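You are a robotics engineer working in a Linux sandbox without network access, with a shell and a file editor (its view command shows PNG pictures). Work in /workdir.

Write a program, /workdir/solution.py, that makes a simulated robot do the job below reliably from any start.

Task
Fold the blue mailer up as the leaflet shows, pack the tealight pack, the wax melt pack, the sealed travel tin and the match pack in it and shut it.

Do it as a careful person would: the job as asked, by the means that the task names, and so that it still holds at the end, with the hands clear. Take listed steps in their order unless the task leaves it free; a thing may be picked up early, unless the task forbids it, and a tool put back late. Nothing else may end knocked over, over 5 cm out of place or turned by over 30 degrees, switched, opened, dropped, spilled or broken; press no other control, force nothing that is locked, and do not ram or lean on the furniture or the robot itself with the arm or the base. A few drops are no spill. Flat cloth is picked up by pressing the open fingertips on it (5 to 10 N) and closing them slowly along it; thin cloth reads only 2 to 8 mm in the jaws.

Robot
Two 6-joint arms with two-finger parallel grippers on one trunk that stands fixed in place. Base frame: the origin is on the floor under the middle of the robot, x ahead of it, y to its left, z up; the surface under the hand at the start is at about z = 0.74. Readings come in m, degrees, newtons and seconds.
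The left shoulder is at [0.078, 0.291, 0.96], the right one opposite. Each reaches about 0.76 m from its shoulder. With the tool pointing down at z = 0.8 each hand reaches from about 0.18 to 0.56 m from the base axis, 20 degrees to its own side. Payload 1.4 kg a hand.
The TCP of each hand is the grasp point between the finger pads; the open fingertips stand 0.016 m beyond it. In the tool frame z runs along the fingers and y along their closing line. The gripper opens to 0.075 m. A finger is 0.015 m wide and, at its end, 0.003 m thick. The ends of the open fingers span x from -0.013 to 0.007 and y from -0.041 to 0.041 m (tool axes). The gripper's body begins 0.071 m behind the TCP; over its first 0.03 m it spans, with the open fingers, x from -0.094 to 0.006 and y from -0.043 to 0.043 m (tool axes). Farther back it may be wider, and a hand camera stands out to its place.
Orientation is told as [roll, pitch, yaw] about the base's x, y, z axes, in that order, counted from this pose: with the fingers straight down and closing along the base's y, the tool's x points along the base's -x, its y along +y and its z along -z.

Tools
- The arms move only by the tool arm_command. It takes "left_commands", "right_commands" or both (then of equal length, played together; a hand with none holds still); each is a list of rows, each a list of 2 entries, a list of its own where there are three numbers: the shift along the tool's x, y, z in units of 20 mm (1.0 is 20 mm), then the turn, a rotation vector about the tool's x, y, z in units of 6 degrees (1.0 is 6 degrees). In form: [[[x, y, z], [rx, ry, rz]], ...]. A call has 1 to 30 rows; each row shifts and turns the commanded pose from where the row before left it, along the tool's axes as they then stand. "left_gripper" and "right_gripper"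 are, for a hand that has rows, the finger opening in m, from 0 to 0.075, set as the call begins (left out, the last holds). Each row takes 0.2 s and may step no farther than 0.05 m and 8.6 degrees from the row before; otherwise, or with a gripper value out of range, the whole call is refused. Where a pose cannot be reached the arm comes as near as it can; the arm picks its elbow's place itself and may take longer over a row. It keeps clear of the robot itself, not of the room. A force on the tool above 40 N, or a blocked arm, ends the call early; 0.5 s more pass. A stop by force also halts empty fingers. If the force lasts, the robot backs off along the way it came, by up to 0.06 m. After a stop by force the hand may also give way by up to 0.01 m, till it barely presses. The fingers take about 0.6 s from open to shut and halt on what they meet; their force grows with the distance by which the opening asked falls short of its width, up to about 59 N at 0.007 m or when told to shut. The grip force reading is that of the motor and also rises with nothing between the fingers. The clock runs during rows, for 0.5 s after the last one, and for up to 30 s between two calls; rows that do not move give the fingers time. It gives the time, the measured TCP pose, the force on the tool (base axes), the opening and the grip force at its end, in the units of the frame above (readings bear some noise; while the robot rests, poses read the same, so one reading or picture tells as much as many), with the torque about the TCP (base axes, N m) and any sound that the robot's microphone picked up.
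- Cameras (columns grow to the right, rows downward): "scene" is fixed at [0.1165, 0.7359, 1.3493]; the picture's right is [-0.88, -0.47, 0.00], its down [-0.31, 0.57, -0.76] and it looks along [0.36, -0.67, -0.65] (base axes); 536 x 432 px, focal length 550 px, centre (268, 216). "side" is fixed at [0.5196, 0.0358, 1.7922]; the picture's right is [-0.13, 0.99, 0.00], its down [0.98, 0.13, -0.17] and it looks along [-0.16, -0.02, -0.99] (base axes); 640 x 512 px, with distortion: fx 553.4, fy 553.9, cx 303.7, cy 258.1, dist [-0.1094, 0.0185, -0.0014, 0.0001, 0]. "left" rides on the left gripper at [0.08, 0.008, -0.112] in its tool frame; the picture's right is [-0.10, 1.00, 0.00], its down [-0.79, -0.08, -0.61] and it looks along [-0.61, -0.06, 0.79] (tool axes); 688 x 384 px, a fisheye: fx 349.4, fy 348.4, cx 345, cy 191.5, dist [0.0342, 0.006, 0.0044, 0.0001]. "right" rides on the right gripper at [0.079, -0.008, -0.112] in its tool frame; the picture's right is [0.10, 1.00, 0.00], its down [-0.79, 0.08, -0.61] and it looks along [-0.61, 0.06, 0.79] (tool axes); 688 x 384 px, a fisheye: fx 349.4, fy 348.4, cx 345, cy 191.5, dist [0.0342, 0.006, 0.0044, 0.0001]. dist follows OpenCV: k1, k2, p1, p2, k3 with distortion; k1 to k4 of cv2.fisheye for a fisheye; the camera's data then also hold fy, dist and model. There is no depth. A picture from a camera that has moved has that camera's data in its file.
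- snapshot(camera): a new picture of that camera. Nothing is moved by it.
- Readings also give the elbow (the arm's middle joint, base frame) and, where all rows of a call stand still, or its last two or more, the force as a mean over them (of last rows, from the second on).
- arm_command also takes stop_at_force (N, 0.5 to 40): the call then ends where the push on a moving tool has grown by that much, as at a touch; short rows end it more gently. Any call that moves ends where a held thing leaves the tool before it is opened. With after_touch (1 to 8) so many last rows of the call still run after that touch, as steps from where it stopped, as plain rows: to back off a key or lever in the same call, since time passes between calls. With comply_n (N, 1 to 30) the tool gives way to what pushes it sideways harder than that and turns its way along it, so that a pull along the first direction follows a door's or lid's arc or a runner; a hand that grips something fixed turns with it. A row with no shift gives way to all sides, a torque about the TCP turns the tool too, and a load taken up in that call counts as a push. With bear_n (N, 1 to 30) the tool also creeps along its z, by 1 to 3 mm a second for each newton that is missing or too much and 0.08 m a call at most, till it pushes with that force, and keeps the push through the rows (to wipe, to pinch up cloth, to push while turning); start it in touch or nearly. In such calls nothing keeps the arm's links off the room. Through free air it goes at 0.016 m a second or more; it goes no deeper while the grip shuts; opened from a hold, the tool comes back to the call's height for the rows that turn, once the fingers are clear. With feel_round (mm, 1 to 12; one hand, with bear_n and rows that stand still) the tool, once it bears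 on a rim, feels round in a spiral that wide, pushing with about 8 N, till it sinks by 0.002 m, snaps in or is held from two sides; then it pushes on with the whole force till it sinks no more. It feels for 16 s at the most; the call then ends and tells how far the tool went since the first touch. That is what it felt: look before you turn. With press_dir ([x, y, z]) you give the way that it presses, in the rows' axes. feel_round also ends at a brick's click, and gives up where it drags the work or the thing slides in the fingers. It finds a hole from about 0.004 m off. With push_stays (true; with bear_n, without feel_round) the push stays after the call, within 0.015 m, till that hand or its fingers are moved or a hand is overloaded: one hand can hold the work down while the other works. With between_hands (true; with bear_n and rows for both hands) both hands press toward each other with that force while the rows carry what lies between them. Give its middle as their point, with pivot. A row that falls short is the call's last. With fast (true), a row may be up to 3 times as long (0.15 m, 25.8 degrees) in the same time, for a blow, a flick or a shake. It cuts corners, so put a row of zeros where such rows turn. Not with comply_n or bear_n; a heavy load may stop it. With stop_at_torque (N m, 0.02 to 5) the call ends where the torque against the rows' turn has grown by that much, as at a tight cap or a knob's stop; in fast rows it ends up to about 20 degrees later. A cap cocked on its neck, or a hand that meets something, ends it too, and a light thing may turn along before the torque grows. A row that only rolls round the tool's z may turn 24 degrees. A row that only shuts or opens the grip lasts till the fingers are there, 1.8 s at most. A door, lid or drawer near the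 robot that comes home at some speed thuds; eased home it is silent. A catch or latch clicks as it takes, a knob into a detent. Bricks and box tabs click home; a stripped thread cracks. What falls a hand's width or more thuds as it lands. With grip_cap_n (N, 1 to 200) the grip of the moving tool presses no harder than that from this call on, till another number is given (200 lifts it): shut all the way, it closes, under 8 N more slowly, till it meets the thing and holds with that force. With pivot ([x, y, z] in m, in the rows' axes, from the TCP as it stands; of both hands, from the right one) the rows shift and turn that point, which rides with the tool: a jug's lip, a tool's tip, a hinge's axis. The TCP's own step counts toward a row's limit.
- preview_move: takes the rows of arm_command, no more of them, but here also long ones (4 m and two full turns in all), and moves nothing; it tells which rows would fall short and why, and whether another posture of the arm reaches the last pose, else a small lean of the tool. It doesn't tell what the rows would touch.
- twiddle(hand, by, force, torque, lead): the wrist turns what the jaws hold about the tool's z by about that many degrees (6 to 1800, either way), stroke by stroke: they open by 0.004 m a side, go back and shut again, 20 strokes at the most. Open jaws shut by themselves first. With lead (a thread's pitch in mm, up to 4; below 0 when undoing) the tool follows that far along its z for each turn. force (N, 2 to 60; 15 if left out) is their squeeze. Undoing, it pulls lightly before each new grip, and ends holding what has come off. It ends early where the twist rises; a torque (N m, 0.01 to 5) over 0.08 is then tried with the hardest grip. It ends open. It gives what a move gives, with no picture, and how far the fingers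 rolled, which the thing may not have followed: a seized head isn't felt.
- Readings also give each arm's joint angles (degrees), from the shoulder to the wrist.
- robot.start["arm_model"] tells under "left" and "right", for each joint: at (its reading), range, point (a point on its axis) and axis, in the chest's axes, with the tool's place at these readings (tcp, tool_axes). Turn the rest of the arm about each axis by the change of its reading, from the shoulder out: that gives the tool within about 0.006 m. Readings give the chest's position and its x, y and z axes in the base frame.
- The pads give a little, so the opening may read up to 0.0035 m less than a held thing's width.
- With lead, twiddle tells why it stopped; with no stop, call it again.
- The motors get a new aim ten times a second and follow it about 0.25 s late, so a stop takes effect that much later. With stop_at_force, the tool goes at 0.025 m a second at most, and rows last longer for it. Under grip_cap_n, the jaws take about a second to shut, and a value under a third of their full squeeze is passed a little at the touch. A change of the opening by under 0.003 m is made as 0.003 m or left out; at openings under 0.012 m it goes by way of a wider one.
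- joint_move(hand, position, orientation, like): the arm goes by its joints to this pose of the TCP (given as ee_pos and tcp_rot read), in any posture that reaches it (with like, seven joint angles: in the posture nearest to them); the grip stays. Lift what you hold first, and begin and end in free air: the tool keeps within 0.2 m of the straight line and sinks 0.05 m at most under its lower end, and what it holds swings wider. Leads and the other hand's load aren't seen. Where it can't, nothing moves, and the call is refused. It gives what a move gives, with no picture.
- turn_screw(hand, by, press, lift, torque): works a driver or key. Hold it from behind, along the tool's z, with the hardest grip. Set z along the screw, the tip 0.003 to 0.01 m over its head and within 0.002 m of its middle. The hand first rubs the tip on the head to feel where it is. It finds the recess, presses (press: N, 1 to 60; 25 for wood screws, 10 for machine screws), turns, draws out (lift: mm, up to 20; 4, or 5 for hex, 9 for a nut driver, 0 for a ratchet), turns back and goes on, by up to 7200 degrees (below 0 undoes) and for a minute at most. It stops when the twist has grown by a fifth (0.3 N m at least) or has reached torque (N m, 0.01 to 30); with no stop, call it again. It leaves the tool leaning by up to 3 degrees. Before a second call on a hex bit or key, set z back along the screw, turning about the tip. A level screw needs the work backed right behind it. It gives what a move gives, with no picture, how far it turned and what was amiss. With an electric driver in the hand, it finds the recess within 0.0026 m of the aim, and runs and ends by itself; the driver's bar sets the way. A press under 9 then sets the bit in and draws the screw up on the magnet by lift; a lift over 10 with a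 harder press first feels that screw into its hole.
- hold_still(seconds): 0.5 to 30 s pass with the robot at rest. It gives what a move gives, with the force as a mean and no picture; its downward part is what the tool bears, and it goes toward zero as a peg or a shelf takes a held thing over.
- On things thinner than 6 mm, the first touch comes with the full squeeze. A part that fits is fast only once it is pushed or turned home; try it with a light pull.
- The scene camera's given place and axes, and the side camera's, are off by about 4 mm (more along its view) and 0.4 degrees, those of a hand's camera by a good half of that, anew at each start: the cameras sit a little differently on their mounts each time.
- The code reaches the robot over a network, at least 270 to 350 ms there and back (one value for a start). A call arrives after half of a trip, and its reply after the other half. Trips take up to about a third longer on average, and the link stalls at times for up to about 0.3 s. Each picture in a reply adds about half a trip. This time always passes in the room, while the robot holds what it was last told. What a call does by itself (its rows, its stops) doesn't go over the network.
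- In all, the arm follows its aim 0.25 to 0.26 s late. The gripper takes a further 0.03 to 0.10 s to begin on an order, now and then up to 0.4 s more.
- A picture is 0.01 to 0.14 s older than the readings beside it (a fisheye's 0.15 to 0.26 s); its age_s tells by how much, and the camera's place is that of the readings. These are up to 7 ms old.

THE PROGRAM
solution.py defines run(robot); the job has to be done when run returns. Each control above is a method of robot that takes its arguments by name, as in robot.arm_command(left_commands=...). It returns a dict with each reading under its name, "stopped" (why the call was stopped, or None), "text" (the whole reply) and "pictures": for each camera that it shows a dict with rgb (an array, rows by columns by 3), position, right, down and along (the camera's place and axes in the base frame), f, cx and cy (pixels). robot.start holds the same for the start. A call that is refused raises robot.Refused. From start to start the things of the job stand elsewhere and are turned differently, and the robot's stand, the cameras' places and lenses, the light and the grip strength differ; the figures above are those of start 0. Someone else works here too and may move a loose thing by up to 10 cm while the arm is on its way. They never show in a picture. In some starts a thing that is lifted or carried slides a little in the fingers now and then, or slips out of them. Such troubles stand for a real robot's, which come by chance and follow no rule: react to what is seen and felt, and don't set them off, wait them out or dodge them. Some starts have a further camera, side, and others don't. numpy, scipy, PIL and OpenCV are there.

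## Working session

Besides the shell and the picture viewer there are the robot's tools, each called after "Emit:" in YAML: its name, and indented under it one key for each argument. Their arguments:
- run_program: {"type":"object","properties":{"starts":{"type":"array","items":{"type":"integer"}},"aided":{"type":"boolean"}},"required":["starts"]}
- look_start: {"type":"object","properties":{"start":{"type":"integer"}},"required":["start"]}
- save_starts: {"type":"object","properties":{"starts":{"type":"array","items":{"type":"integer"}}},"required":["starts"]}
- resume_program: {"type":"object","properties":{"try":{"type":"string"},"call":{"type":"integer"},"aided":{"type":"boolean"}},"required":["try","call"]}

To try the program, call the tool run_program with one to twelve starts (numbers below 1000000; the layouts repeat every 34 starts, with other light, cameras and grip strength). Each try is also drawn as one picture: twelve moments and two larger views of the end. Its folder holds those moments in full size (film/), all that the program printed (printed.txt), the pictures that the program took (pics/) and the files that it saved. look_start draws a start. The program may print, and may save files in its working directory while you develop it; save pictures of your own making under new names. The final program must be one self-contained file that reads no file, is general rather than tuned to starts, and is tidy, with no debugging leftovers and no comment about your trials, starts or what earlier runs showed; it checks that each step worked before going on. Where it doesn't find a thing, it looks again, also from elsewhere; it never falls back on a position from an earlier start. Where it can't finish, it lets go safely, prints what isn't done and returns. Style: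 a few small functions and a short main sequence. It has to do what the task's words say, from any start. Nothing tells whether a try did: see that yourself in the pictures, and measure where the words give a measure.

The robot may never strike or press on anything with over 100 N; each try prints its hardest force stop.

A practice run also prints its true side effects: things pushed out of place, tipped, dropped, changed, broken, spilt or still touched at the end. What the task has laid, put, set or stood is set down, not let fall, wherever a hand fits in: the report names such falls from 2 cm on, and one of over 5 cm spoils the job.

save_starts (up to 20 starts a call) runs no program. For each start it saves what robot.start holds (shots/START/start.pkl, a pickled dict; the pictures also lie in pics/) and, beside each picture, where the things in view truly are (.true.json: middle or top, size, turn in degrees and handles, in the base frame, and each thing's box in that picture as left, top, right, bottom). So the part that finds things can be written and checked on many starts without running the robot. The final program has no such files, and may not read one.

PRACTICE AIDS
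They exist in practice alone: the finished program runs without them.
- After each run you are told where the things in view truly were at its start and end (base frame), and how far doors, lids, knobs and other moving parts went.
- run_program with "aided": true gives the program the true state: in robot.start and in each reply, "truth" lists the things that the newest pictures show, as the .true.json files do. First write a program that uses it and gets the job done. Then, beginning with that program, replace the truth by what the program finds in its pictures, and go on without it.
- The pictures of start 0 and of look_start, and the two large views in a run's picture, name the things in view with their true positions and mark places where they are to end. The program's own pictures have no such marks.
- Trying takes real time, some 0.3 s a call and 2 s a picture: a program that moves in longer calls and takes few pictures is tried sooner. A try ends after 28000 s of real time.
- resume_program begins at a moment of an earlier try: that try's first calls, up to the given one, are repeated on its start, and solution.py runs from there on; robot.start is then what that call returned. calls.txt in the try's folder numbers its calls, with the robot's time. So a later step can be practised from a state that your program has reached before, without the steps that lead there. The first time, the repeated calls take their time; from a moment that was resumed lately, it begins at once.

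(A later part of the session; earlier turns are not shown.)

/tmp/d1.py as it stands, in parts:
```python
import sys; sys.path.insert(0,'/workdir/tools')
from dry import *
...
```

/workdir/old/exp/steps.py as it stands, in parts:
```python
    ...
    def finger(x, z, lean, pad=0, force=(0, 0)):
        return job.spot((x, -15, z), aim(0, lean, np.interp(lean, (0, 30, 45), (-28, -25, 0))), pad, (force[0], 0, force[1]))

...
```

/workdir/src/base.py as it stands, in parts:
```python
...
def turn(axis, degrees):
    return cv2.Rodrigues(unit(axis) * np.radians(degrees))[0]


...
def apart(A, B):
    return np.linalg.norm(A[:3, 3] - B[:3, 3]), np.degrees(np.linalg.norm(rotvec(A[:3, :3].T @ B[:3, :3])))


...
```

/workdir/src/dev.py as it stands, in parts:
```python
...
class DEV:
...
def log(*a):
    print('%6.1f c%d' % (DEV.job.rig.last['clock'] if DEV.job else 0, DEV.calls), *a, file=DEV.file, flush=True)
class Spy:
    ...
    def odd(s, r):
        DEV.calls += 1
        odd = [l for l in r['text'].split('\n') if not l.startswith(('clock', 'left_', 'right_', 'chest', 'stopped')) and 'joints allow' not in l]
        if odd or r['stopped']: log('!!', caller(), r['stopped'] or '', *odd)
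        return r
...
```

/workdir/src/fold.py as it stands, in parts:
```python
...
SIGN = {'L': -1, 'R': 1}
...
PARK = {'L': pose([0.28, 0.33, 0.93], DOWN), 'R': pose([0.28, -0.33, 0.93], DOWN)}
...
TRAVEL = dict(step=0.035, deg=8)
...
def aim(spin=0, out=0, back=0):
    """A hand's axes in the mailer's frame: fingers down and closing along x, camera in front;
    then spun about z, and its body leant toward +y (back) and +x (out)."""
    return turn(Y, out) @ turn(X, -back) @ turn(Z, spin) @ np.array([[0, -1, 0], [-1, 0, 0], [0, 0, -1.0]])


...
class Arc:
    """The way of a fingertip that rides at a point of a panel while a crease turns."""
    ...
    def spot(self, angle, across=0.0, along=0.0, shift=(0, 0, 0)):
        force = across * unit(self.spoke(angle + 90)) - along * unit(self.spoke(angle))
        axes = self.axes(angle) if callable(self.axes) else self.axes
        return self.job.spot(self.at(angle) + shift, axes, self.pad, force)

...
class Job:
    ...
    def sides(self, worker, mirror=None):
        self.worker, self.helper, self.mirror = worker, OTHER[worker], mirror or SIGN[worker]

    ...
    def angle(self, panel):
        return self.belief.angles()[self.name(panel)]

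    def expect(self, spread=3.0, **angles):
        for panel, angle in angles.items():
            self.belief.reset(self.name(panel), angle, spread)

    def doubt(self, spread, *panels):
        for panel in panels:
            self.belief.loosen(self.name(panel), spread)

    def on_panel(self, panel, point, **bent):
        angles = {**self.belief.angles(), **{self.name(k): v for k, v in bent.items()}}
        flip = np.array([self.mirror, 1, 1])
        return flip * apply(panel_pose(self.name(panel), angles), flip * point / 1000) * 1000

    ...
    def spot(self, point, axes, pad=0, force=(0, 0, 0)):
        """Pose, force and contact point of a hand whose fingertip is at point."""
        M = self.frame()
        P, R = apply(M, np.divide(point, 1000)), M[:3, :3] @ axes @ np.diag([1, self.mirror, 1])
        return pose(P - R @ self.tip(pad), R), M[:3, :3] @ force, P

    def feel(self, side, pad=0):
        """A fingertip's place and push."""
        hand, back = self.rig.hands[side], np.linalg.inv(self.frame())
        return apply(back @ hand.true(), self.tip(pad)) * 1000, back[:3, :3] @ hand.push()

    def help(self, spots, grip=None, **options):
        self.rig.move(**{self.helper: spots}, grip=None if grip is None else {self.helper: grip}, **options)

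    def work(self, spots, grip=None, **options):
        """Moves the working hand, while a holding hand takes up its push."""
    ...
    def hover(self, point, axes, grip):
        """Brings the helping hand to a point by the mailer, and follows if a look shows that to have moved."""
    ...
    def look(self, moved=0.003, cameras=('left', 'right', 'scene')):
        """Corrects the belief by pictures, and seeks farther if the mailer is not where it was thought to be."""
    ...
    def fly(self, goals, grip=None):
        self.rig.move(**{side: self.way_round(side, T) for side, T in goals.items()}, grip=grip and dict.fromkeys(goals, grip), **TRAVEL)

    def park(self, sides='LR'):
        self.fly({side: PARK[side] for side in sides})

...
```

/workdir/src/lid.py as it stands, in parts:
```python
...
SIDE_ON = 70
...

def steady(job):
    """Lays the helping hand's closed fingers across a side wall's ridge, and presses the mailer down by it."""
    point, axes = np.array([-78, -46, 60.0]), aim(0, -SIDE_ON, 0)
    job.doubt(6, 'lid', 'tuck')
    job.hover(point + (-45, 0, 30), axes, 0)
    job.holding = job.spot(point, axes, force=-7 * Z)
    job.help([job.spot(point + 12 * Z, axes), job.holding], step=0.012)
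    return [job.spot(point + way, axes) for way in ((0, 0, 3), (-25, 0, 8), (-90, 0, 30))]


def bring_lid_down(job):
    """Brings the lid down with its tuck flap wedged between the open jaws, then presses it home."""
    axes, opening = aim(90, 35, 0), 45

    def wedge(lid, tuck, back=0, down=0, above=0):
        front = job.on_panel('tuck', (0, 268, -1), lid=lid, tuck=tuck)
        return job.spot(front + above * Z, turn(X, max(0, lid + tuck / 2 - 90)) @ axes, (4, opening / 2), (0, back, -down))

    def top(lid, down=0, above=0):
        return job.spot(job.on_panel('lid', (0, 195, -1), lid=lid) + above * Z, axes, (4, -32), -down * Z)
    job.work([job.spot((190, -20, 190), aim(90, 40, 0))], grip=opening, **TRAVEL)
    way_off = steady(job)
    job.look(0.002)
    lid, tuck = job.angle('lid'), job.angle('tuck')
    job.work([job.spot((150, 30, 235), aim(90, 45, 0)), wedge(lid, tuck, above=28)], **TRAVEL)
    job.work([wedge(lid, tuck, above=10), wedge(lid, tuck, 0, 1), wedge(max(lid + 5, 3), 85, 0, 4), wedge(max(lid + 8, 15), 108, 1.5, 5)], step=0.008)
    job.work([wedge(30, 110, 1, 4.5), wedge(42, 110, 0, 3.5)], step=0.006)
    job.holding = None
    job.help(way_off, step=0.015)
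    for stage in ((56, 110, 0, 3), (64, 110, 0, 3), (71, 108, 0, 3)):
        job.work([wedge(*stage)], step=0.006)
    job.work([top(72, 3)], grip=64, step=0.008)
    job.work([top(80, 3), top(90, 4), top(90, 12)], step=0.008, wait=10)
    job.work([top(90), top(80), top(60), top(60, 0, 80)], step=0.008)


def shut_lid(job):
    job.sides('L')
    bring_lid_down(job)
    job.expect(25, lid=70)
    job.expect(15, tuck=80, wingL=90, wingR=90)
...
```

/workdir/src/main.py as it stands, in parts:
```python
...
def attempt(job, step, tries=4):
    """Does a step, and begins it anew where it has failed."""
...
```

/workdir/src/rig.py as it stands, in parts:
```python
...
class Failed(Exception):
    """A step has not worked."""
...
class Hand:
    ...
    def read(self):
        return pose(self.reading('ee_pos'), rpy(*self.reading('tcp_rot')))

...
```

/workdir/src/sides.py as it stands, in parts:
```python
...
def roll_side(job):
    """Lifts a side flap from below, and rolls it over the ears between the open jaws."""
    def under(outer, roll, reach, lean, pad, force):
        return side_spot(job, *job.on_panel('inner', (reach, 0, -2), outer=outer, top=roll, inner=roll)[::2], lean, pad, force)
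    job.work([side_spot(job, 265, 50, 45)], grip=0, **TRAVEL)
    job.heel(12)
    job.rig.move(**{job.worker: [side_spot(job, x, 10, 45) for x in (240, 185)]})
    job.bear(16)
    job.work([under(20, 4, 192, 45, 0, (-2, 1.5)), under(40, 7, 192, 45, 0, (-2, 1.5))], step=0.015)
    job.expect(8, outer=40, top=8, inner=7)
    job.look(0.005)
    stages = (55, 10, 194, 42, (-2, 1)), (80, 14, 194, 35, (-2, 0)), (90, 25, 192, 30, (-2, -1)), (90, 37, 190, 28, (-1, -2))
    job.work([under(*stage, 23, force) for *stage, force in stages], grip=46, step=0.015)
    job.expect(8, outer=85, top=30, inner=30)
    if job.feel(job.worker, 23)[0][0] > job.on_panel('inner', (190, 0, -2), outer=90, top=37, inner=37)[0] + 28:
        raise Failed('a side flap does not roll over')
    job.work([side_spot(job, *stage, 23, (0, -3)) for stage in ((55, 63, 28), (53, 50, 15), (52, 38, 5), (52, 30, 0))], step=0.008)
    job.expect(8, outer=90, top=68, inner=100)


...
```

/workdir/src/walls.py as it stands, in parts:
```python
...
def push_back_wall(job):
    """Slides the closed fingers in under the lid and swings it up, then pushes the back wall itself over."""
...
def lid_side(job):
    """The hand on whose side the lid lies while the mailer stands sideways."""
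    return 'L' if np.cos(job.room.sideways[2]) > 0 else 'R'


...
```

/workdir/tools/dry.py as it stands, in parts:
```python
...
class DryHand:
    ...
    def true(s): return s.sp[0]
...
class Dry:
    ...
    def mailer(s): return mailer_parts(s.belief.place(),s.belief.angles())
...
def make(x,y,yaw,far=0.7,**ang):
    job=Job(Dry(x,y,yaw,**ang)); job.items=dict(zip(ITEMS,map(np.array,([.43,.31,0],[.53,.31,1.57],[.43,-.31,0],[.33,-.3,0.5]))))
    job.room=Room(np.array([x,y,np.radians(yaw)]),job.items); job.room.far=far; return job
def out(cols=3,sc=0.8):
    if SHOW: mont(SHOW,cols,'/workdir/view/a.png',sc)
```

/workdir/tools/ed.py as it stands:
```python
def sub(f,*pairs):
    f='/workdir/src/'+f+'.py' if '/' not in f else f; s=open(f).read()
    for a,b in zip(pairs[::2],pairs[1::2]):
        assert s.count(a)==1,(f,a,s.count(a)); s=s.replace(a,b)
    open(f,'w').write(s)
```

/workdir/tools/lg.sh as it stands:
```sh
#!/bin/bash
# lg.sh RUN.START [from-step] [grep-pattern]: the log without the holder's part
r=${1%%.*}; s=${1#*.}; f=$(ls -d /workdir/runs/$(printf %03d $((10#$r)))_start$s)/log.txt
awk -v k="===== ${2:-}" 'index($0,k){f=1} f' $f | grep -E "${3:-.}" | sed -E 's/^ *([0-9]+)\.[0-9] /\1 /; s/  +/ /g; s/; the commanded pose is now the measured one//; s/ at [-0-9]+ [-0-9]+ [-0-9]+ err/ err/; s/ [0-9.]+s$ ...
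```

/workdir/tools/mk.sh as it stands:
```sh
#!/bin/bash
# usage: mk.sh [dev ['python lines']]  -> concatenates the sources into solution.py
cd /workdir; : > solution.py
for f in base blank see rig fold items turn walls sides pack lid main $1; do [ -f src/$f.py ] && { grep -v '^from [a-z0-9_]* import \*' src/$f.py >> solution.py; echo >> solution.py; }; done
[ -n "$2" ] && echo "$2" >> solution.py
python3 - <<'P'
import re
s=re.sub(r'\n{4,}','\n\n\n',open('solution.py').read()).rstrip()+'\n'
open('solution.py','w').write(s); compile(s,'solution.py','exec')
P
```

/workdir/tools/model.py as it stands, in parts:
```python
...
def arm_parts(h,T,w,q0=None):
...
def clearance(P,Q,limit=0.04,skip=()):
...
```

```bash
cd /workdir && python3 - <<'E'
import sys; sys.path.insert(0,'/workdir/tools')
from ed import sub
sub('fold',"""    def help(self, spots""","""    def lag(self, spot):
        \"\"\"How far the working hand has stayed from a spot.\"\"\"
        return apart(self.rig.hands[self.worker].true(), spot[0])[0] * 1000

    def help(self, spots""")
sub('sides',"""    job.work([under(*stage, 23, force) for *stage, force in stages], grip=46, step=0.015)
""","""    way = [under(*stage, 23, force) for *stage, force in stages]
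    job.work(way, grip=46, step=0.015)
""","""    if job.feel(job.worker, 23)[0][0] > job.on_panel('inner', (190, 0, -2), outer=90, top=37, inner=37)[0] + 28:
""","""    if job.lag(way[-1]) > 24:
""")
s=open('/workdir/src/lid.py').read()
s=s[:s.index('def steady')]+'''def steady(job):
    """Lays the helping hand's closed fingers across a side wall's ridge, and presses the mailer down by it. Gives their way off."""
    point, axes = np.array([-80, -51, 60.0]), aim(0, -SIDE_ON, 0)
    job.doubt(6, 'lid', 'tuck')
    job.hover(point + (-45, 0, 30), axes, 0)
    job.holding = job.spot(point, axes, force=-7 * Z)
    job.help([job.spot(point + (-8, 0, 10), axes), job.holding], step=0.012)
    job.look(0.002)
    return [job.spot(point + way, axes) for way in ((0, 0, 3), (-25, 0, 8), (-90, 0, 30))]


def open_lid(job):
    """Swings a lid that hangs half shut right back, with the open jaws astride its tuck flap."""
    lid, tuck = job.angle('lid'), job.angle('tuck')
    arc = Arc(job, 'lid', (58, 264, 1), lambda a: turn(X, a + tuck - 110) @ aim(0, SIDE_ON, 0), 'tuck')
    job.work([arc.spot(lid, shift=(90, 0, 25))], grip=28, **TRAVEL)
    job.work([arc.spot(a) for a in np.linspace(lid, -35, 7)], step=0.012, wait=8)
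    job.work([arc.spot(-15), arc.spot(0), arc.spot(0, shift=(90, 0, 25))])
    job.expect(15, lid=5)
    job.doubt(8, 'tuck')
    job.look(0.002)


def wedge(job, lid, tuck, opening, back=0, down=0, above=0):
    """Open jaws astride the crease between the lid and its tuck flap."""
    front = job.on_panel('tuck', (0, 268, -1), lid=lid, tuck=tuck)
    return job.spot(front + above * Z, turn(X, max(0, lid + tuck / 2 - 90)) @ aim(90, 35, 0), (4, opening / 2), (0, back, -down))


def bring_lid_down(job):
    """Folds the tuck flap under between the open jaws, and leads it in behind the front wall."""
    job.work([job.spot((190, -20, 190), aim(90, 40, 0))], grip=45, **TRAVEL)
    way_off = steady(job)
    if job.angle('lid') > 20:
        open_lid(job)
    lid, tuck = job.angle('lid'), job.angle('tuck')
    job.work([job.spot((150, 30, 235), aim(90, 45, 0)), wedge(job, lid, tuck, 45, above=28)], grip=45, **TRAVEL)
    job.work([wedge(job, lid, tuck, 45, above=10), wedge(job, lid, tuck, 45, 0, 1), wedge(job, max(lid + 5, 3), 85, 45, 0, 4),
              wedge(job, max(lid + 8, 15), 108, 45, 1.5, 5)], step=0.008)
    job.work([wedge(job, 30, 110, 45, 1, 5)], step=0.006)
    job.work([wedge(job, 34, 116, 40, 1, 5), wedge(job, 42, 117, 40, 0, 4)], grip=40, step=0.004)
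    job.holding = None
    job.help(way_off, step=0.015)
    for lid in (56, 64, 72):
        job.work([wedge(job, lid, 117, 40, 0, 3)], step=0.006)


def press_lid(job):
    """Presses the lid home with one finger. Tells whether it went all the way down."""
    def top(lid, down=0, above=0):
        return job.spot(job.on_panel('lid', (0, 195, -1), lid=lid) + above * Z, aim(90, 35, 0), (4, -32), -down * Z)
    job.work([top(72, 3)], grip=64, step=0.008)
    entered = job.lag(top(72)) < 22
    if entered:
        job.work([top(80, 3), top(90, 4), top(90, 12)], step=0.008, wait=10)
    height = job.feel(job.worker, (4, -32))[0][2]
    job.work([top(90), top(80)] * entered + [top(60), top(50, 0, 70)], step=0.008)
    return height < 68


def shut_lid(job):
    job.sides('L')
    if job.angle('lid') < 72:
        bring_lid_down(job)
    else:
        job.fly({job.worker: job.spot((0, -45, 150), aim(90, 35, 0))[0]}, 64)
    down = press_lid(job)
    job.expect(25, lid=70)
    job.expect(15, tuck=80, wingL=90, wingR=90)
    job.park()
    job.look(0.015, ('left', 'right', *job.rig.fixed))
    if not down or job.angle('lid') < 84:
        raise Failed('the lid does not stay shut')
'''
open('/workdir/src/lid.py','w').write(s)
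sub('dev',"and 'joints allow' not in l]","and 'joints allow' not in l and 'stops so far' not in l]")
E
cat > /tmp/d7.py <<'E'
import sys; sys.path.insert(0,'/workdir/tools')
from dry import *
S=dict(front=90,back=88,lid=55,tuck=60,**{k+s:v for s in 'LR' for k,v in dict(outer=90,top=80,inner=99,fear=90,bear=90,wing=92).items()})
job=make(0.392,0,-90,**S); job.rig.draw={4,5}
shut_lid(job) if 0 else (job.sides('L'),bring_lid_down(job),job.expect(lid=72,tuck=100),press_lid(job)); out(3,0.7)
E
python3 /tmp/d7.py; cat /tmp/d1.py
```

```text
 1 bring_lid_down:117 
 2 hover:121 
 3 steady:92 R fearR:f=2(@1) R front:f=1(@1) R innerR:f=0(@1) R outerR:f=0(@1) R topR:f=0(@1) R wingR:f=6(@1)
 4 open_lid:101 R fearR:f=2(@0) R front:f=1(@0) R innerR:f=0(@0) R outerR:f=0(@0) R topR:f=0(@0) R wingR:f=6(@0)
 5 open_lid:102 L ik=-99(@5) L lid:f=0(@1) L stand=18(j6@5) L tuck:f=0(@1) L wingL:f=0(@1) R fearR:f=2(@0) R front:f=1(@0) R innerR:f=0(@0) R outerR:f=0(@0) R topR:f=0(@0) R wingR:f=6(@0)
 6 open_lid:103 L ik=-99(@0) L stand=18(j6@0) R fearR:f=2(@0) R front:f=1(@0) R innerR:f=0(@0) R outerR:f=0(@0) R topR:f=0(@0) R wingR:f=6(@0)
 7 bring_lid_down:122 L ik=-32(@0) R fearR:f=2(@0) R front:f=1(@0) R innerR:f=0(@0) R outerR:f=0(@0) R topR:f=0(@0)
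 8 bring_lid_down:123 L lid:f=0(@2) L tuck:f=0(@1) R fearR:f=2(@0) R front:f=1(@0) R innerR:f=0(@0) R outerR:f=0(@0) R topR:f=0(@0)
 9 bring_lid_down:125 L lid:f=9(@0) L tuck:f=0(@0) L tuck:rail=6(@0) R fearR:f=2(@0) R front:f=1(@0) R innerR:f=0(@0) R outerR:f=0(@0) R topR:f=0(@0)
10 bring_lid_down:126 L tuck:f=0(@0) L tuck:rail=0(@0) R fearR:f=2(@0) R front:f=1(@0) R innerR:f=0(@0) R outerR:f=0(@0) R topR:f=0(@0)
11 bring_lid_down:128 R fearR:f=5(@0) R front:f=2(@0) R innerR:f=1(@0) R outerR:f=3(@0) R topR:f=0(@0)
12 bring_lid_down:130 
13 bring_lid_down:130 
14 bring_lid_down:130 L front:f=8(@0)
15 press_lid:137 L front:f=4(@0) L lid:f=0(@0) L tuck:f=7(@0)
16 press_lid:140 L lid:f=0(@0)
import sys; sys.path.insert(0,'/workdir/tools')
from dry import *
for x,y,yaw in eval(sys.argv[1]):
    job=make(x,y,yaw,far=x+0.219); job.rig.quiet=True
    for step in (raise_back,raise_front,face_robot): step(job)
    print(x,y,yaw,job.rig.report(),flush=True)Traceback (most recent call last):
  File "/tmp/d7.py", line 5, in <module>
    shut_lid(job) if 0 else (job.sides('L'),bring_lid_down(job),job.expect(lid=72,tuck=100),press_lid(job)); out(3,0.7)
                                                                                            ~~~~~~~~~^^^^^
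  File "/workdir/src/lid.py", line 142, in press_lid
    job.work([top(90), top(80)] * entered + [top(60), top(50, 0, 70)], step=0.008)
             ~~~~~~~~~~~~~~~~~~~^~~~~~~~~
TypeError: can't multiply sequence by non-int of type 'numpy.bool'
```

View /workdir/view/a.png

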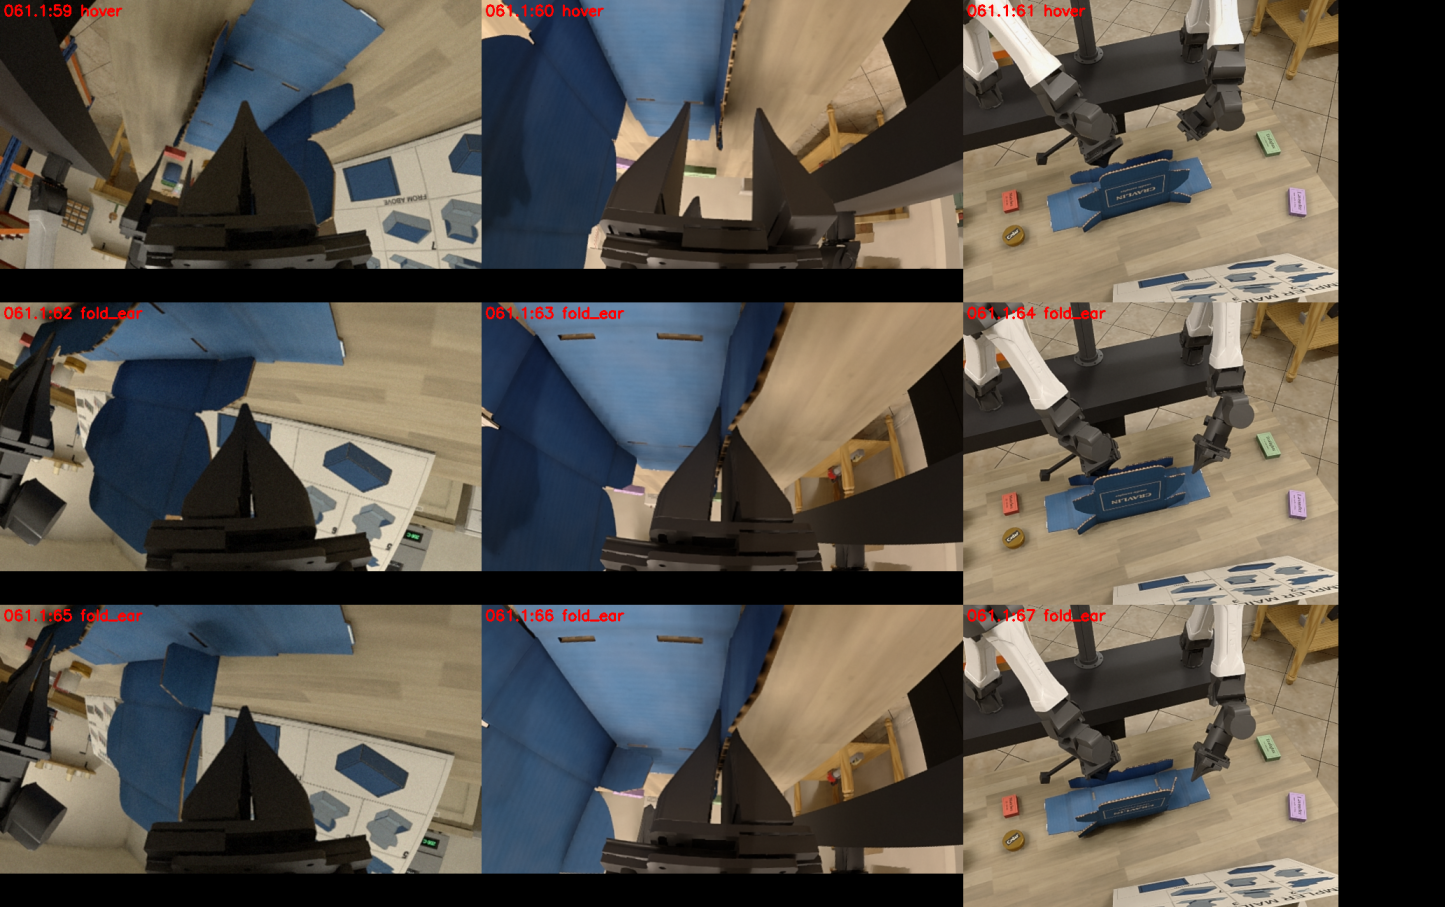

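```bash
cd /workdir && python3 - <<'E'
import sys; sys.path.insert(0,'/workdir/tools')
from ed import sub
sub('lid',"""    entered = job.lag(top(72)) < 22
    if entered:
        job.work([top(80, 3), top(90, 4), top(90, 12)], step=0.008, wait=10)
    height = job.feel(job.worker, (4, -32))[0][2]
    job.work([top(90), top(80)] * entered + [top(60), top(50, 0, 70)], step=0.008)
    return height < 68
""","""    if job.lag(top(72)) > 22:
        job.work([top(50), top(50, 0, 70)], step=0.008)
        return False
    job.work([top(80, 3), top(90, 4), top(90, 12)], step=0.008, wait=10)
    height = job.feel(job.worker, (4, -32))[0][2]
    job.work([top(90), top(80), top(60), top(60, 0, 80)], step=0.008)
    return height < 68
""")
E
cat > /tmp/e3.py <<'E'
import sys; sys.path.insert(0,'/workdir/tools')
from dry import *
S=dict(front=90,back=88,lid=55,tuck=60,**{k+s:v for s in 'LR' for k,v in dict(outer=90,top=80,inner=99,fear=90,bear=90,wing=92).items()})
job=make(0.392,0,-90,**S); job.sides('L')
for name,f in [('o%d out%d yaw%d'%(o,out,yaw),lambda a,o=o,out=out,yaw=yaw: turn(Z,yaw)@turn(X,a+60-o)@aim(0,out,0)) for o in (90,70,50) for out in (90,75,60) for yaw in (0,-20)]:
    r=[]
    for a in (55,30,5,-15,-30):
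        T=Arc(job,'lid',(58,264,1),f,'tuck').spot(a)[0]; P,q,m=arm_parts('L',T,0.028); job.expect(lid=a)
        c=clearance(P,[p for p in job.rig.mailer() if p[0] in ('wingL','lid','topL','front')],0.02)[:1]
        r.append('%d/%s'%(m,c[0][0] if c else '-'))
    print(name,*r)
E
python3 /tmp/e3.py
```

```text
o90 out90 yaw0 -11/0 0/0 2/0 -17/0 -99/0
o90 out90 yaw-20 -26/7 -11/5 0/0 -17/0 -32/0
o90 out75 yaw0 21/1 16/1 11/1 8/1 -99/1
o90 out75 yaw-20 9/13 29/11 24/7 12/2 -5/0
o90 out60 yaw0 31/3 30/3 23/3 -99/3 -99/3
o90 out60 yaw-20 17/16 38/16 29/12 19/8 12/5
o70 out90 yaw0 -11/0 3/0 6/0 2/0 -99/0
o70 out90 yaw-20 -25/10 -8/8 2/4 2/0 -12/0
o70 out75 yaw0 23/1 19/1 14/1 11/1 8/1
o70 out75 yaw-20 -1/13 25/14 29/11 23/7 18/4
o70 out60 yaw0 19/6 35/6 29/6 9/6 -99/6
o70 out60 yaw-20 9/17 30/18 38/16 28/13 21/11
o50 out90 yaw0 -11/0 4/0 6/0 5/0 5/0
o50 out90 yaw-20 -26/9 -6/9 5/7 11/5 7/3
o50 out75 yaw0 2/7 22/7 17/7 14/7 12/7
o50 out75 yaw-20 -17/14 20/14 35/13 28/10 24/8
o50 out60 yaw0 7/12 33/12 33/12 28/12 0/12
o50 out60 yaw-20 -3/19 21/19 47/18 37/16 30/13
```

```bash
cd /workdir && python3 - <<'E'
import sys; sys.path.insert(0,'/workdir/tools')
from ed import sub
sub('lid',"""    lid, tuck = job.angle('lid'), job.angle('tuck')
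    arc = Arc(job, 'lid', (58, 264, 1), lambda a: turn(X, a + tuck - 110) @ aim(0, SIDE_ON, 0), 'tuck')
    job.work([arc.spot(lid, shift=(90, 0, 25))], grip=28, **TRAVEL)
    job.work([arc.spot(a) for a in np.linspace(lid, -35, 7)], step=0.012, wait=8)
    job.work([arc.spot(-15), arc.spot(0), arc.spot(0, shift=(90, 0, 25))])
""","""    lid, aside = job.angle('lid'), (70, -15, 20)
    arc = Arc(job, 'lid', (56, 264, 1), lambda a: turn(Z, -20) @ turn(X, 0.8 * a - 16) @ aim(0, 64, 0), 'tuck')
    job.work([arc.spot(lid, shift=aside)], grip=34, **TRAVEL)
    job.work([arc.spot(a) for a in np.linspace(lid, -35, 7)], step=0.012, wait=8)
    job.work([arc.spot(-15), arc.spot(0), arc.spot(0, shift=aside)])
""")
E
python3 /tmp/d7.py | sed -E 's/ R (fearR|front|innerR|outerR|topR):f=[0-9]+\(@[0-9]\)//g'; python3 /tmp/d1.py "[(0.39,-0.06,-8),(0.36,0.06,-172),(0.37,-0.04,0)]"; python3 /tmp/d2.py "[(0.392,0,-90)]"
```

```text
 1 bring_lid_down:117 
 2 hover:121 
 3 steady:92 R wingR:f=6(@1)
 4 open_lid:101 L body=8 L ik=11(@0) R wingR:f=6(@0)
 5 open_lid:102 L body=8 L ik=11(@0) L lid:f=3(@1) L tuck:f=0(@1) L wingL:f=10(@1) R wingR:f=6(@0)
 6 open_lid:103 R wingR:f=6(@0)
 7 bring_lid_down:122
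 8 bring_lid_down:123 L lid:f=0(@2) L tuck:f=0(@1)
 9 bring_lid_down:125 L lid:f=9(@0) L tuck:f=0(@0) L tuck:rail=6(@0)
10 bring_lid_down:126 L tuck:f=0(@0) L tuck:rail=0(@0)
11 bring_lid_down:128
12 bring_lid_down:130 
13 bring_lid_down:130 
14 bring_lid_down:130 L front:f=8(@0)
15 press_lid:137 L front:f=4(@0) L lid:f=0(@0) L tuck:f=7(@0)
16 press_lid:141 L lid:f=0(@0)
17 press_lid:143 L lid:f=0(@0)
0.39 -0.06 -8 raise_front:88.cmdLR=19
0.36 0.06 -172 raise_front:88.cmdLR=19
0.37 -0.04 0 raise_front:88.cmdLR=18Traceback (most recent call last):
  File "/tmp/d2.py", line 5, in <module>
    for step in (fold_ears,fold_sides,pack_items,fold_flaps,shut_lid): step(job)
                                                                       ~~~~^^^^^
  File "/workdir/src/lid.py", line 159, in shut_lid
    raise Failed('the lid does not stay shut')
rig.Failed: the lid does not stay shut
```

```bash
cd /workdir && cat > /tmp/e4.py <<'E'
import sys; sys.path.insert(0,'/workdir/tools')
from dry import *
job=make(0.39,-0.06,-8,far=0.61,lid=9); job.sides(lid_side(job), -SIGN[lid_side(job)]); push_back_wall(job)
E
python3 /tmp/e4.py | cut -c1-220; grep -n "shut_lid\|=====" runs/061_start24/log.txt | grep ===== ; ls runs/061_start24/state*
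```

```text
 1 hover:121 
 2 push_back_wall:26 R base:f=0(@1) R low=21(rail)
 3 push_back_wall:28 L stand=25(rail@1) L tuck:f=0(@3) R base:f=0(@0) R low=21(rail)
 4 push_back_wall:30 R base:f=0(@0) R low=21(rail)
 5 push_back_wall:32 R base:f=0(@0) R low=21(rail)
 6 push_back_wall:32 L lid:f=0(@0) L lid:rail=12(@1) L tuck:rail=9(@1) L wingR:f=7(@1) R base:f=0(@0) R low=21(rail)
 7 push_back_wall:33 R base:f=0(@0) R low=21(rail)
 8 push_back_wall:34 R base:f=0(@0) R low=21(rail)
 9 push_back_wall:34 L back:f=0(@0) L lid:f=0(@0) L lid:rail=0(@1) L wingR:f=4(@1) L wingR:rail=0(@1) R base:f=0(@0) R low=21(rail)
10 push_back_wall:34 L back:f=0(@0) L lid:f=0(@0) R base:f=0(@0) R low=21(rail)
11 push_back_wall:34 L back:f=0(@0) L lid:f=0(@1) R base:f=0(@0) R low=21(rail)
12 push_back_wall:34 L back:f=0(@0) L lid:f=1(@1) R base:f=0(@0) R low=21(rail)
13 push_back_wall:34 L back:f=0(@0) L lid:f=5(@1) LR=46(f-1/f+1@1) R base:f=0(@0) R lid:rail=9(@0) R low=21(rail) R tuck:rail=9(@0) R wingR:rail=8(@0)
14 push_back_wall:36 R base:f=0(@0) R lid:f=0(@0) R lid:rail=0(@0) R low=21(rail) R tuck:cam=0(@0) R tuck:f=8(@0) R tuck:j6=0(@0) R tuck:motor=0(@0) R tuck:rail=0(@0) R tuck:rod=0(@0) R wingR:f=6(@0) R wingR:rail=0(@0)
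15 push_back_wall:37 R base:f=0(@0) R lid:f=0(@0) R lid:rail=0(@0) R low=21(rail) R tuck:cam=0(@0) R tuck:f=0(@1) R tuck:j6=0(@0) R tuck:motor=0(@0) R tuck:rail=0(@0) R tuck:rod=0(@0) R wingR:f=6(@0) R wingR:rail=0(@0)
16 push_back_wall:38 R lid:f=0(@0) R tuck:f=0(@0) R tuck:motor=12(@0) R tuck:rail=0(@0)
1:   0.0 c0 ===== survey
34:  49.6 c35 ===== lay_out
66: 121.7 c72 ===== raise_back
108: 199.1 c111 ===== raise_front
140: 247.6 c136 ===== fold_ears
210: 397.3 c211 ===== fold_sides
278: 543.1 c292 ===== pack_items
356: 716.5 c384 ===== fold_flaps
455: 849.6 c473 ===== shut_lid
runs/061_start24/state_fold_ears_c136.pkl
runs/061_start24/state_fold_flaps_c384.pkl
runs/061_start24/state_fold_sides_c211.pkl
runs/061_start24/state_lay_out_c35.pkl
runs/061_start24/state_pack_items_c292.pkl
runs/061_start24/state_raise_back_c72.pkl
runs/061_start24/state_raise_front_c111.pkl
runs/061_start24/state_shut_lid_c473.pkl
runs/061_start24/states.pkl
```

```bash
cd /workdir && W=130 tools/lg.sh 061.24 shut_lid | sed -n '18,30p'; grep -nE '^(49[5-9]|50[0-9]|51[0-2])' runs/061_start24/calls.txt | cut -c1-110
cat > /tmp/x.py <<'E'
def exp(job):
    job.holding=None; job.expect(20,lid=55); job.expect(10,tuck=60); job.look(0.01); attempt(job,shut_lid,2)
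DEV.experiment=exp; DEV.call=497; DEV.resume="061_start24"; DEV.peeks=("open_lid","bring_lid_down","press_lid")
E
tools/mk.sh dev "$(cat /tmp/x.py)"
```

```text
895 c497 #153 LOOK shut_lid n556 ag0.96 err -6 -1 0
895 c497 !! WITHDRAW the lid does not stay shut
895 c498 #154 PEEK failed err -6 -1 0 front=92(?) back=88(?) lid=55(?) tuck=59(?) outerL=90(90) topL=80(80) innerL=99(99) fearL=90
902 c501 !! withdraw left hand out of reach, approached as far as the arm can: row 9 (row 9: joint 4 at its end (1 is at the shoul
908 c504 !! withdraw right hand out of reach, approached as far as the arm can: row 11 (row 11: joint 4 at its end (1 is at the sh
911 c504 joint_move
913 c505 joint_move
914 c510 #158 LOOK regain n590 ag0.97 err -5 -1 0
914 c510 Traceback (most recent call last):
 File "solution.py", line 1788, in dev_run
 attempt(job, step) if DEV.retry else step(job)
 ~~~~~~~^^^^^^^^^^^
 File "solution.py", line 1655, in attempt
495:495 895.9 s snapshot
496:496 896.5 s snapshot
497:497 897.1 s snapshot
498:498 898.7 s snapshot
499:499 900.4 s arm_command
500:500 902.1 s arm_command
501:501 904.8 s arm_command
502:502 906.4 s arm_command
503:503 908.5 s arm_command
504:504 911.5 s arm_command
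505:505 913.0 s joint_move
506:506 914.3 s joint_move
507:507 914.6 s snapshot
508:508 915.2 s snapshot
509:509 915.8 s snapshot
510:510 916.3 s snapshot
```

```bash
cd /workdir && python3 - <<'E'
import sys; sys.path.insert(0,'/workdir/tools')
from ed import sub
sub('fold',"""        for side in (self.worker, self.helper):
            hand = self.rig.hands[side]
            T = hand.read()
""","""        busy = [side for side in (self.worker, self.helper) if apart(self.rig.hands[side].read(), PARK[side])[0] > 0.06]
        for side in busy:
            hand = self.rig.hands[side]
            T = hand.read()
""")
E
tools/mk.sh dev "$(cat /tmp/x.py)"
```

```text
(no output)
```

Emit:
resume_program:
  try: "061_start24"
  call: 497
  aided: true

```text
start 24: the program ran to its end; ended at 983 s after 53 calls; force stops 0; side effects: none; picture: runs/062_start24/film.png
truly, at the start (base frame, m): blue mailer middle [0.361, 0.126, 0.741], turned -79.0 degrees; tealight pack middle [0.409, 0.443, 0.749], turned 90.0 degrees; blue mailer inside top [0.365, 0.127, 0.743], turned -79.0 degrees; wax melt pack middle [0.562, 0.382, 0.749], turned -36.0 degrees; sealed travel tin middle [0.437, -0.214, 0.75], turned -43.0 degrees; match pack middle [0.516, -0.064, 0.748], turned -24.0 degrees; blue mailer right front ear middle [0.298, -0.004, 0.741], turned to -0.0 degrees (shut 90.0, open 0.0); blue mailer right wall top middle [0.391, -0.026, 0.741], turned to 0.0 degrees (shut 90.0, open 0.0); blue mailer right inner wall middle [0.397, -0.057, 0.741], turned to 0.0 degrees (shut 90.0, open 0.0); blue mailer right outer wall middle [0.385, 0.006, 0.741], turned to -0.0 degrees (shut 90.0, open 0.0); blue mailer front wall middle [0.275, 0.109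, 0.741], turned to 0.0 degrees (shut 90.0, open 0.0); blue mailer right back ear middle [0.468, 0.029, 0.741], turned to 0.0 degrees (shut 90.0, open 0.0); blue mailer back wall middle [0.448, 0.143, 0.741], turned to -0.0 degrees (shut 90.0, open 0.0); blue mailer left front ear middle [0.254, 0.224, 0.741], turned to -0.0 degrees (shut 90.0, open 0.0); blue mailer left inner wall middle [0.326, 0.309, 0.741], turned to 0.0 degrees (shut 90.0, open 0.0); blue mailer right lid wing middle [0.553, 0.058, 0.741], turned to 0.0 degrees (shut 90.0, open 0.0)
truly, at the end (base frame, m): blue mailer middle [0.405, 0.005, 0.741], turned -92.0 degrees; blue votive cup middle [0.39, -0.41, 0.766], turned -90.0 degrees; green votive cup middle [0.39, -0.51, 0.766], turned -90.0 degrees; white votive cup middle [0.49, -0.41, 0.766], turned -90.0 degrees; blue mailer right wall top middle [0.401, -0.085, 0.8], turned to 82.6 degrees (shut 90.0, open 0.0); blue mailer left wall top middle [0.409, 0.095, 0.8], turned to 80.2 degrees (shut 90.0, open 0.0); blue mailer right outer wall middle [0.401, -0.089, 0.771], turned to 89.6 degrees (shut 90.0, open 0.0); blue mailer left outer wall middle [0.409, 0.098, 0.771], turned to 89.6 degrees (shut 90.0, open 0.0); blue mailer right inner wall middle [0.401, -0.082, 0.772], turned to 96.6 degrees (shut 90.0, open 0.0); blue mailer left inner wall middle [0.408, 0.091, 0.772], turned to 98.9 degrees (shut 90.0, open 0.0); blue mailer right lid wing middle [0.401, -0.077, 0.776], turned to 91.4 degrees (shut 90.0, open 0.0); red votive cup middle [0.49, -0.51, 0.766], turned -90.0 degrees; blue mailer front wall middle [0.345, 0.007, 0.77], turned to 89.1 degrees (shut 90.0, open 0.0); blue mailer tuck flap middle [0.348, 0.007, 0.769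], turned to 88.5 degrees (shut 90.0, open 0.0); blue mailer lid middle [0.405, 0.005, 0.797], turned to 91.0 degrees (shut 90.0, open 0.0); blue mailer back wall middle [0.463, 0.002, 0.771], turned to 91.3 degrees (shut 90.0, open 0.0)
truly, parts that move: blue mailer right front ear turns from 90 (shut) to 0 (open) degrees: -0 at the start, -23.9 to 166.4 on the way, 89.5 at the end; blue mailer right wall top turns from 90 (shut) to 0 (open) degrees: 0 at the start, 0 to 99.1 on the way, 82.6 at the end; blue mailer right inner wall turns from 90 (shut) to 0 (open) degrees: 0 at the start, 0 to 110.9 on the way, 96.6 at the end; blue mailer right outer wall turns from 90 (shut) to 0 (open) degrees: -0 at the start, -0 to 90.6 on the way, 89.6 at the end; blue mailer front wall turns from 90 (shut) to 0 (open) degrees: 0 at the start, 0 to 145.3 on the way, 89.1 at the end; blue mailer right back ear turns from 90 (shut) to 0 (open) degrees: 0 at the start, -51.1 to 172 on the way, 89.5 at the end; blue mailer back wall turns from 90 (shut) to 0 (open) degrees: -0 at the start, -0 to 152.7 on the way, 91.3 at the end; blue mailer left front ear turns from 90 (shut) to 0 (open) degrees: -0 at the start, -23.9 to 166.5 on the way, 89.5 at the end
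resumed None 493 clock 895.0 897.1 ee off 0.0006
END 977.6
```

```bash
cd /workdir && W=175 tools/lg.sh 062.24 exp | sed -E 's/bring_lid_down/b/; s/(outer|top|inner|fear|bear)[LR]=[^ ]+ ?//g' | head -60
```

```text
897 c493 ===== exp
897 c496 #3 LOOK exp n403 ag0.96 err -5 -1 0 wingL=90(92) wingR=90(92)
903 c497 b | L 194 -21 192 e 4 -1 2 F -1.3 0.1 -1.5 w45.1
903 c498 #4 PEEK err -5 -1 0 front=92(91) back=88(91) lid=55(52) tuck=58(60)
906 c499 hover | R -125 -46 90 e -0 5 -0 F -3.5 -4.2 0.2 w0.0
906 c502 #7 LOOK hover n403 ag0.98 err -6 -1 -0 
911 c503 steady | R -83 -47 63 e -3 4 3 F 1.3 -1.2 -8.3 w0.0
911 c506 #10 LOOK steady n366 ag0.97 err -5 -1 -0
916 c507 open_lid | L 128 -75 141 e 2 0 4 F -7.1 3.8 -2.8 w34.2 | R -83 -47 62 e -2 4 2 F 0.3 -1.4 -8.3 w0.0
916 c508 #11 PEEK err -6 -2 -0
926 c510 open_lid | L 56 114 187 e 0 -2 6 F -1.7 2.4 0.4 w34.2 | R -82 -47 62 e -1 5 2 F -0.4 -1.5 -8.2 w0.0
926 c511 #12 PEEK err -9 -0 2 lid=54(-22)
929 c512 open_lid | L 128 21 209 e 2 -0 -2 F -1.8 1.8 0.4 w34.2 | R -82 -47 62 e -1 5 2 F -0.6 -1.6 -8.2 w0.0
929 c513 #13 PEEK err -9 -0 2 lid=54(-5)
929 c516 #16 LOOK open_lid n339 ag0.94 err -5 0 0
937 c517 b | L -2 67 230 e 1 -0 4 F -0.4 0.2 -0.9 w45.1 | R -84 -49 61 e -1 4 1 F -0.7 -1.5 -8.1 w0.0
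937 c518 #17 PEEK err -5 0 0
941 c519 b | L 0 23 149 e 3 -1 -7 F -0.0 1.9 -3.5 w45.4 | R -84 -49 61 e -1 5 1 F -0.2 -1.9 -9.7 w0.0
941 c520 #18 PEEK err -5 0 0 lid=-5(21) tuck=61(116)
944 c521 b | L 3 -2 126 e 7 -5 -10 F 0.1 1.7 -2.9 w45.4 | R -84 -49 62 e -1 4 2 F -0.2 -1.7 -9.1 w0.0
944 c522 #19 PEEK err -5 0 0 lid=-5(36) tuck=61(112)
947 c523 b | L 3 -14 112 e 6 -3 -7 F -0.1 0.3 -2.6 w38.4 | R -84 -49 62 e -1 5 2 F -0.5 -1.4 -8.2 w0.0
947 c524 #20 PEEK err -5 -1 0 lid=-5(45) tuck=61(122)
951 c525 b | R -171 -50 88 e 1 -0 -2 F -2.4 -2.0 1.2 w0.0
951 c526 #21 PEEK err -5 0 0
953 c527 b | L 2 -25 94 e 5 -2 -6 F -0.1 0.0 -1.9 w38.4
953 c528 #22 PEEK err -5 0 0 lid=-5(58)
956 c529 b | L 3 -29 84 e 6 -1 -4 F -0.6 1.1 -3.5 w38.4
956 c530 #23 PEEK err -5 0 0 lid=-5(65)
958 c531 b | L 3 -33 74 e 6 -2 -2 F -2.9 4.5 -6.8 w38.4
958 c532 #24 PEEK err -5 0 0 lid=-5(72) tuck=61(117)
960 c533 press_lid | L 2 -40 90 e 5 4 0 F -1.1 -1.3 -3.2 w63.7
960 c534 #25 PEEK err -6 0 -1 lid=-5(69) tuck=61(102)
966 c535 press_lid | L 5 -50 62 e 8 -1 -4 F -0.9 -2.2 -11.3 w63.4
966 c536 #26 PEEK err -5 -1 -1 lid=-5(91) tuck=61(88)
973 c537 press_lid | L 1 -37 181 e 4 -0 -3 F -0.4 -0.0 0.4 w63.4
973 c538 #27 PEEK err -5 -1 -1
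977 c539 fly | L 322 -135 178 e 2 0 4 F -0.0 -0.4 -2.4 w63.4 | R -338 -108 171 e 1 -3 -4 F -0.4 -0.0 3.6 w0.0
977 c543 #31 LOOK shut_lid n565 ag0.96 err -6 -1 -1 tuck=82(88)
977 c546 #34 PEEK end err -6 -1 -1 front=92(89) back=89(91) lid=93(91) tuck=82(88) wingL=90(?) to
```

```bash
cd /workdir && tools/mk.sh dev 'DEV.retry=True' && rm -rf old/src_063 && cp -r src old/src_063 && cat > tools/sum.sh <<'E'
#!/bin/bash
# sum.sh RUN: one summary a start from the dev logs
for d in /workdir/runs/$(printf %03d $((10#$1)))_start*; do echo "== ${d##*/}: $(grep -E 'WITHDRAW|FAILED|Traceback' $d/log.txt | sed -E 's/^ *([0-9]+)\.[0-9] /\1 /; s/!! WITHDRAW/W/' | cut -c1-70 | tr '\n' ';')"
grep -E 'PEEK (end|failed)' $d/log.txt | tail -1 | grep -oE ' (lid|tuck|back|front|wing.|top.)=[^ ]+' | tr -d '\n'; echo; done
E
chmod +x tools/sum.sh; df -h /workdir | tail -1; du -sh runs
```

```text
/dev/vda        252G  4.8G   77G   6% /
3.2G	runs
```

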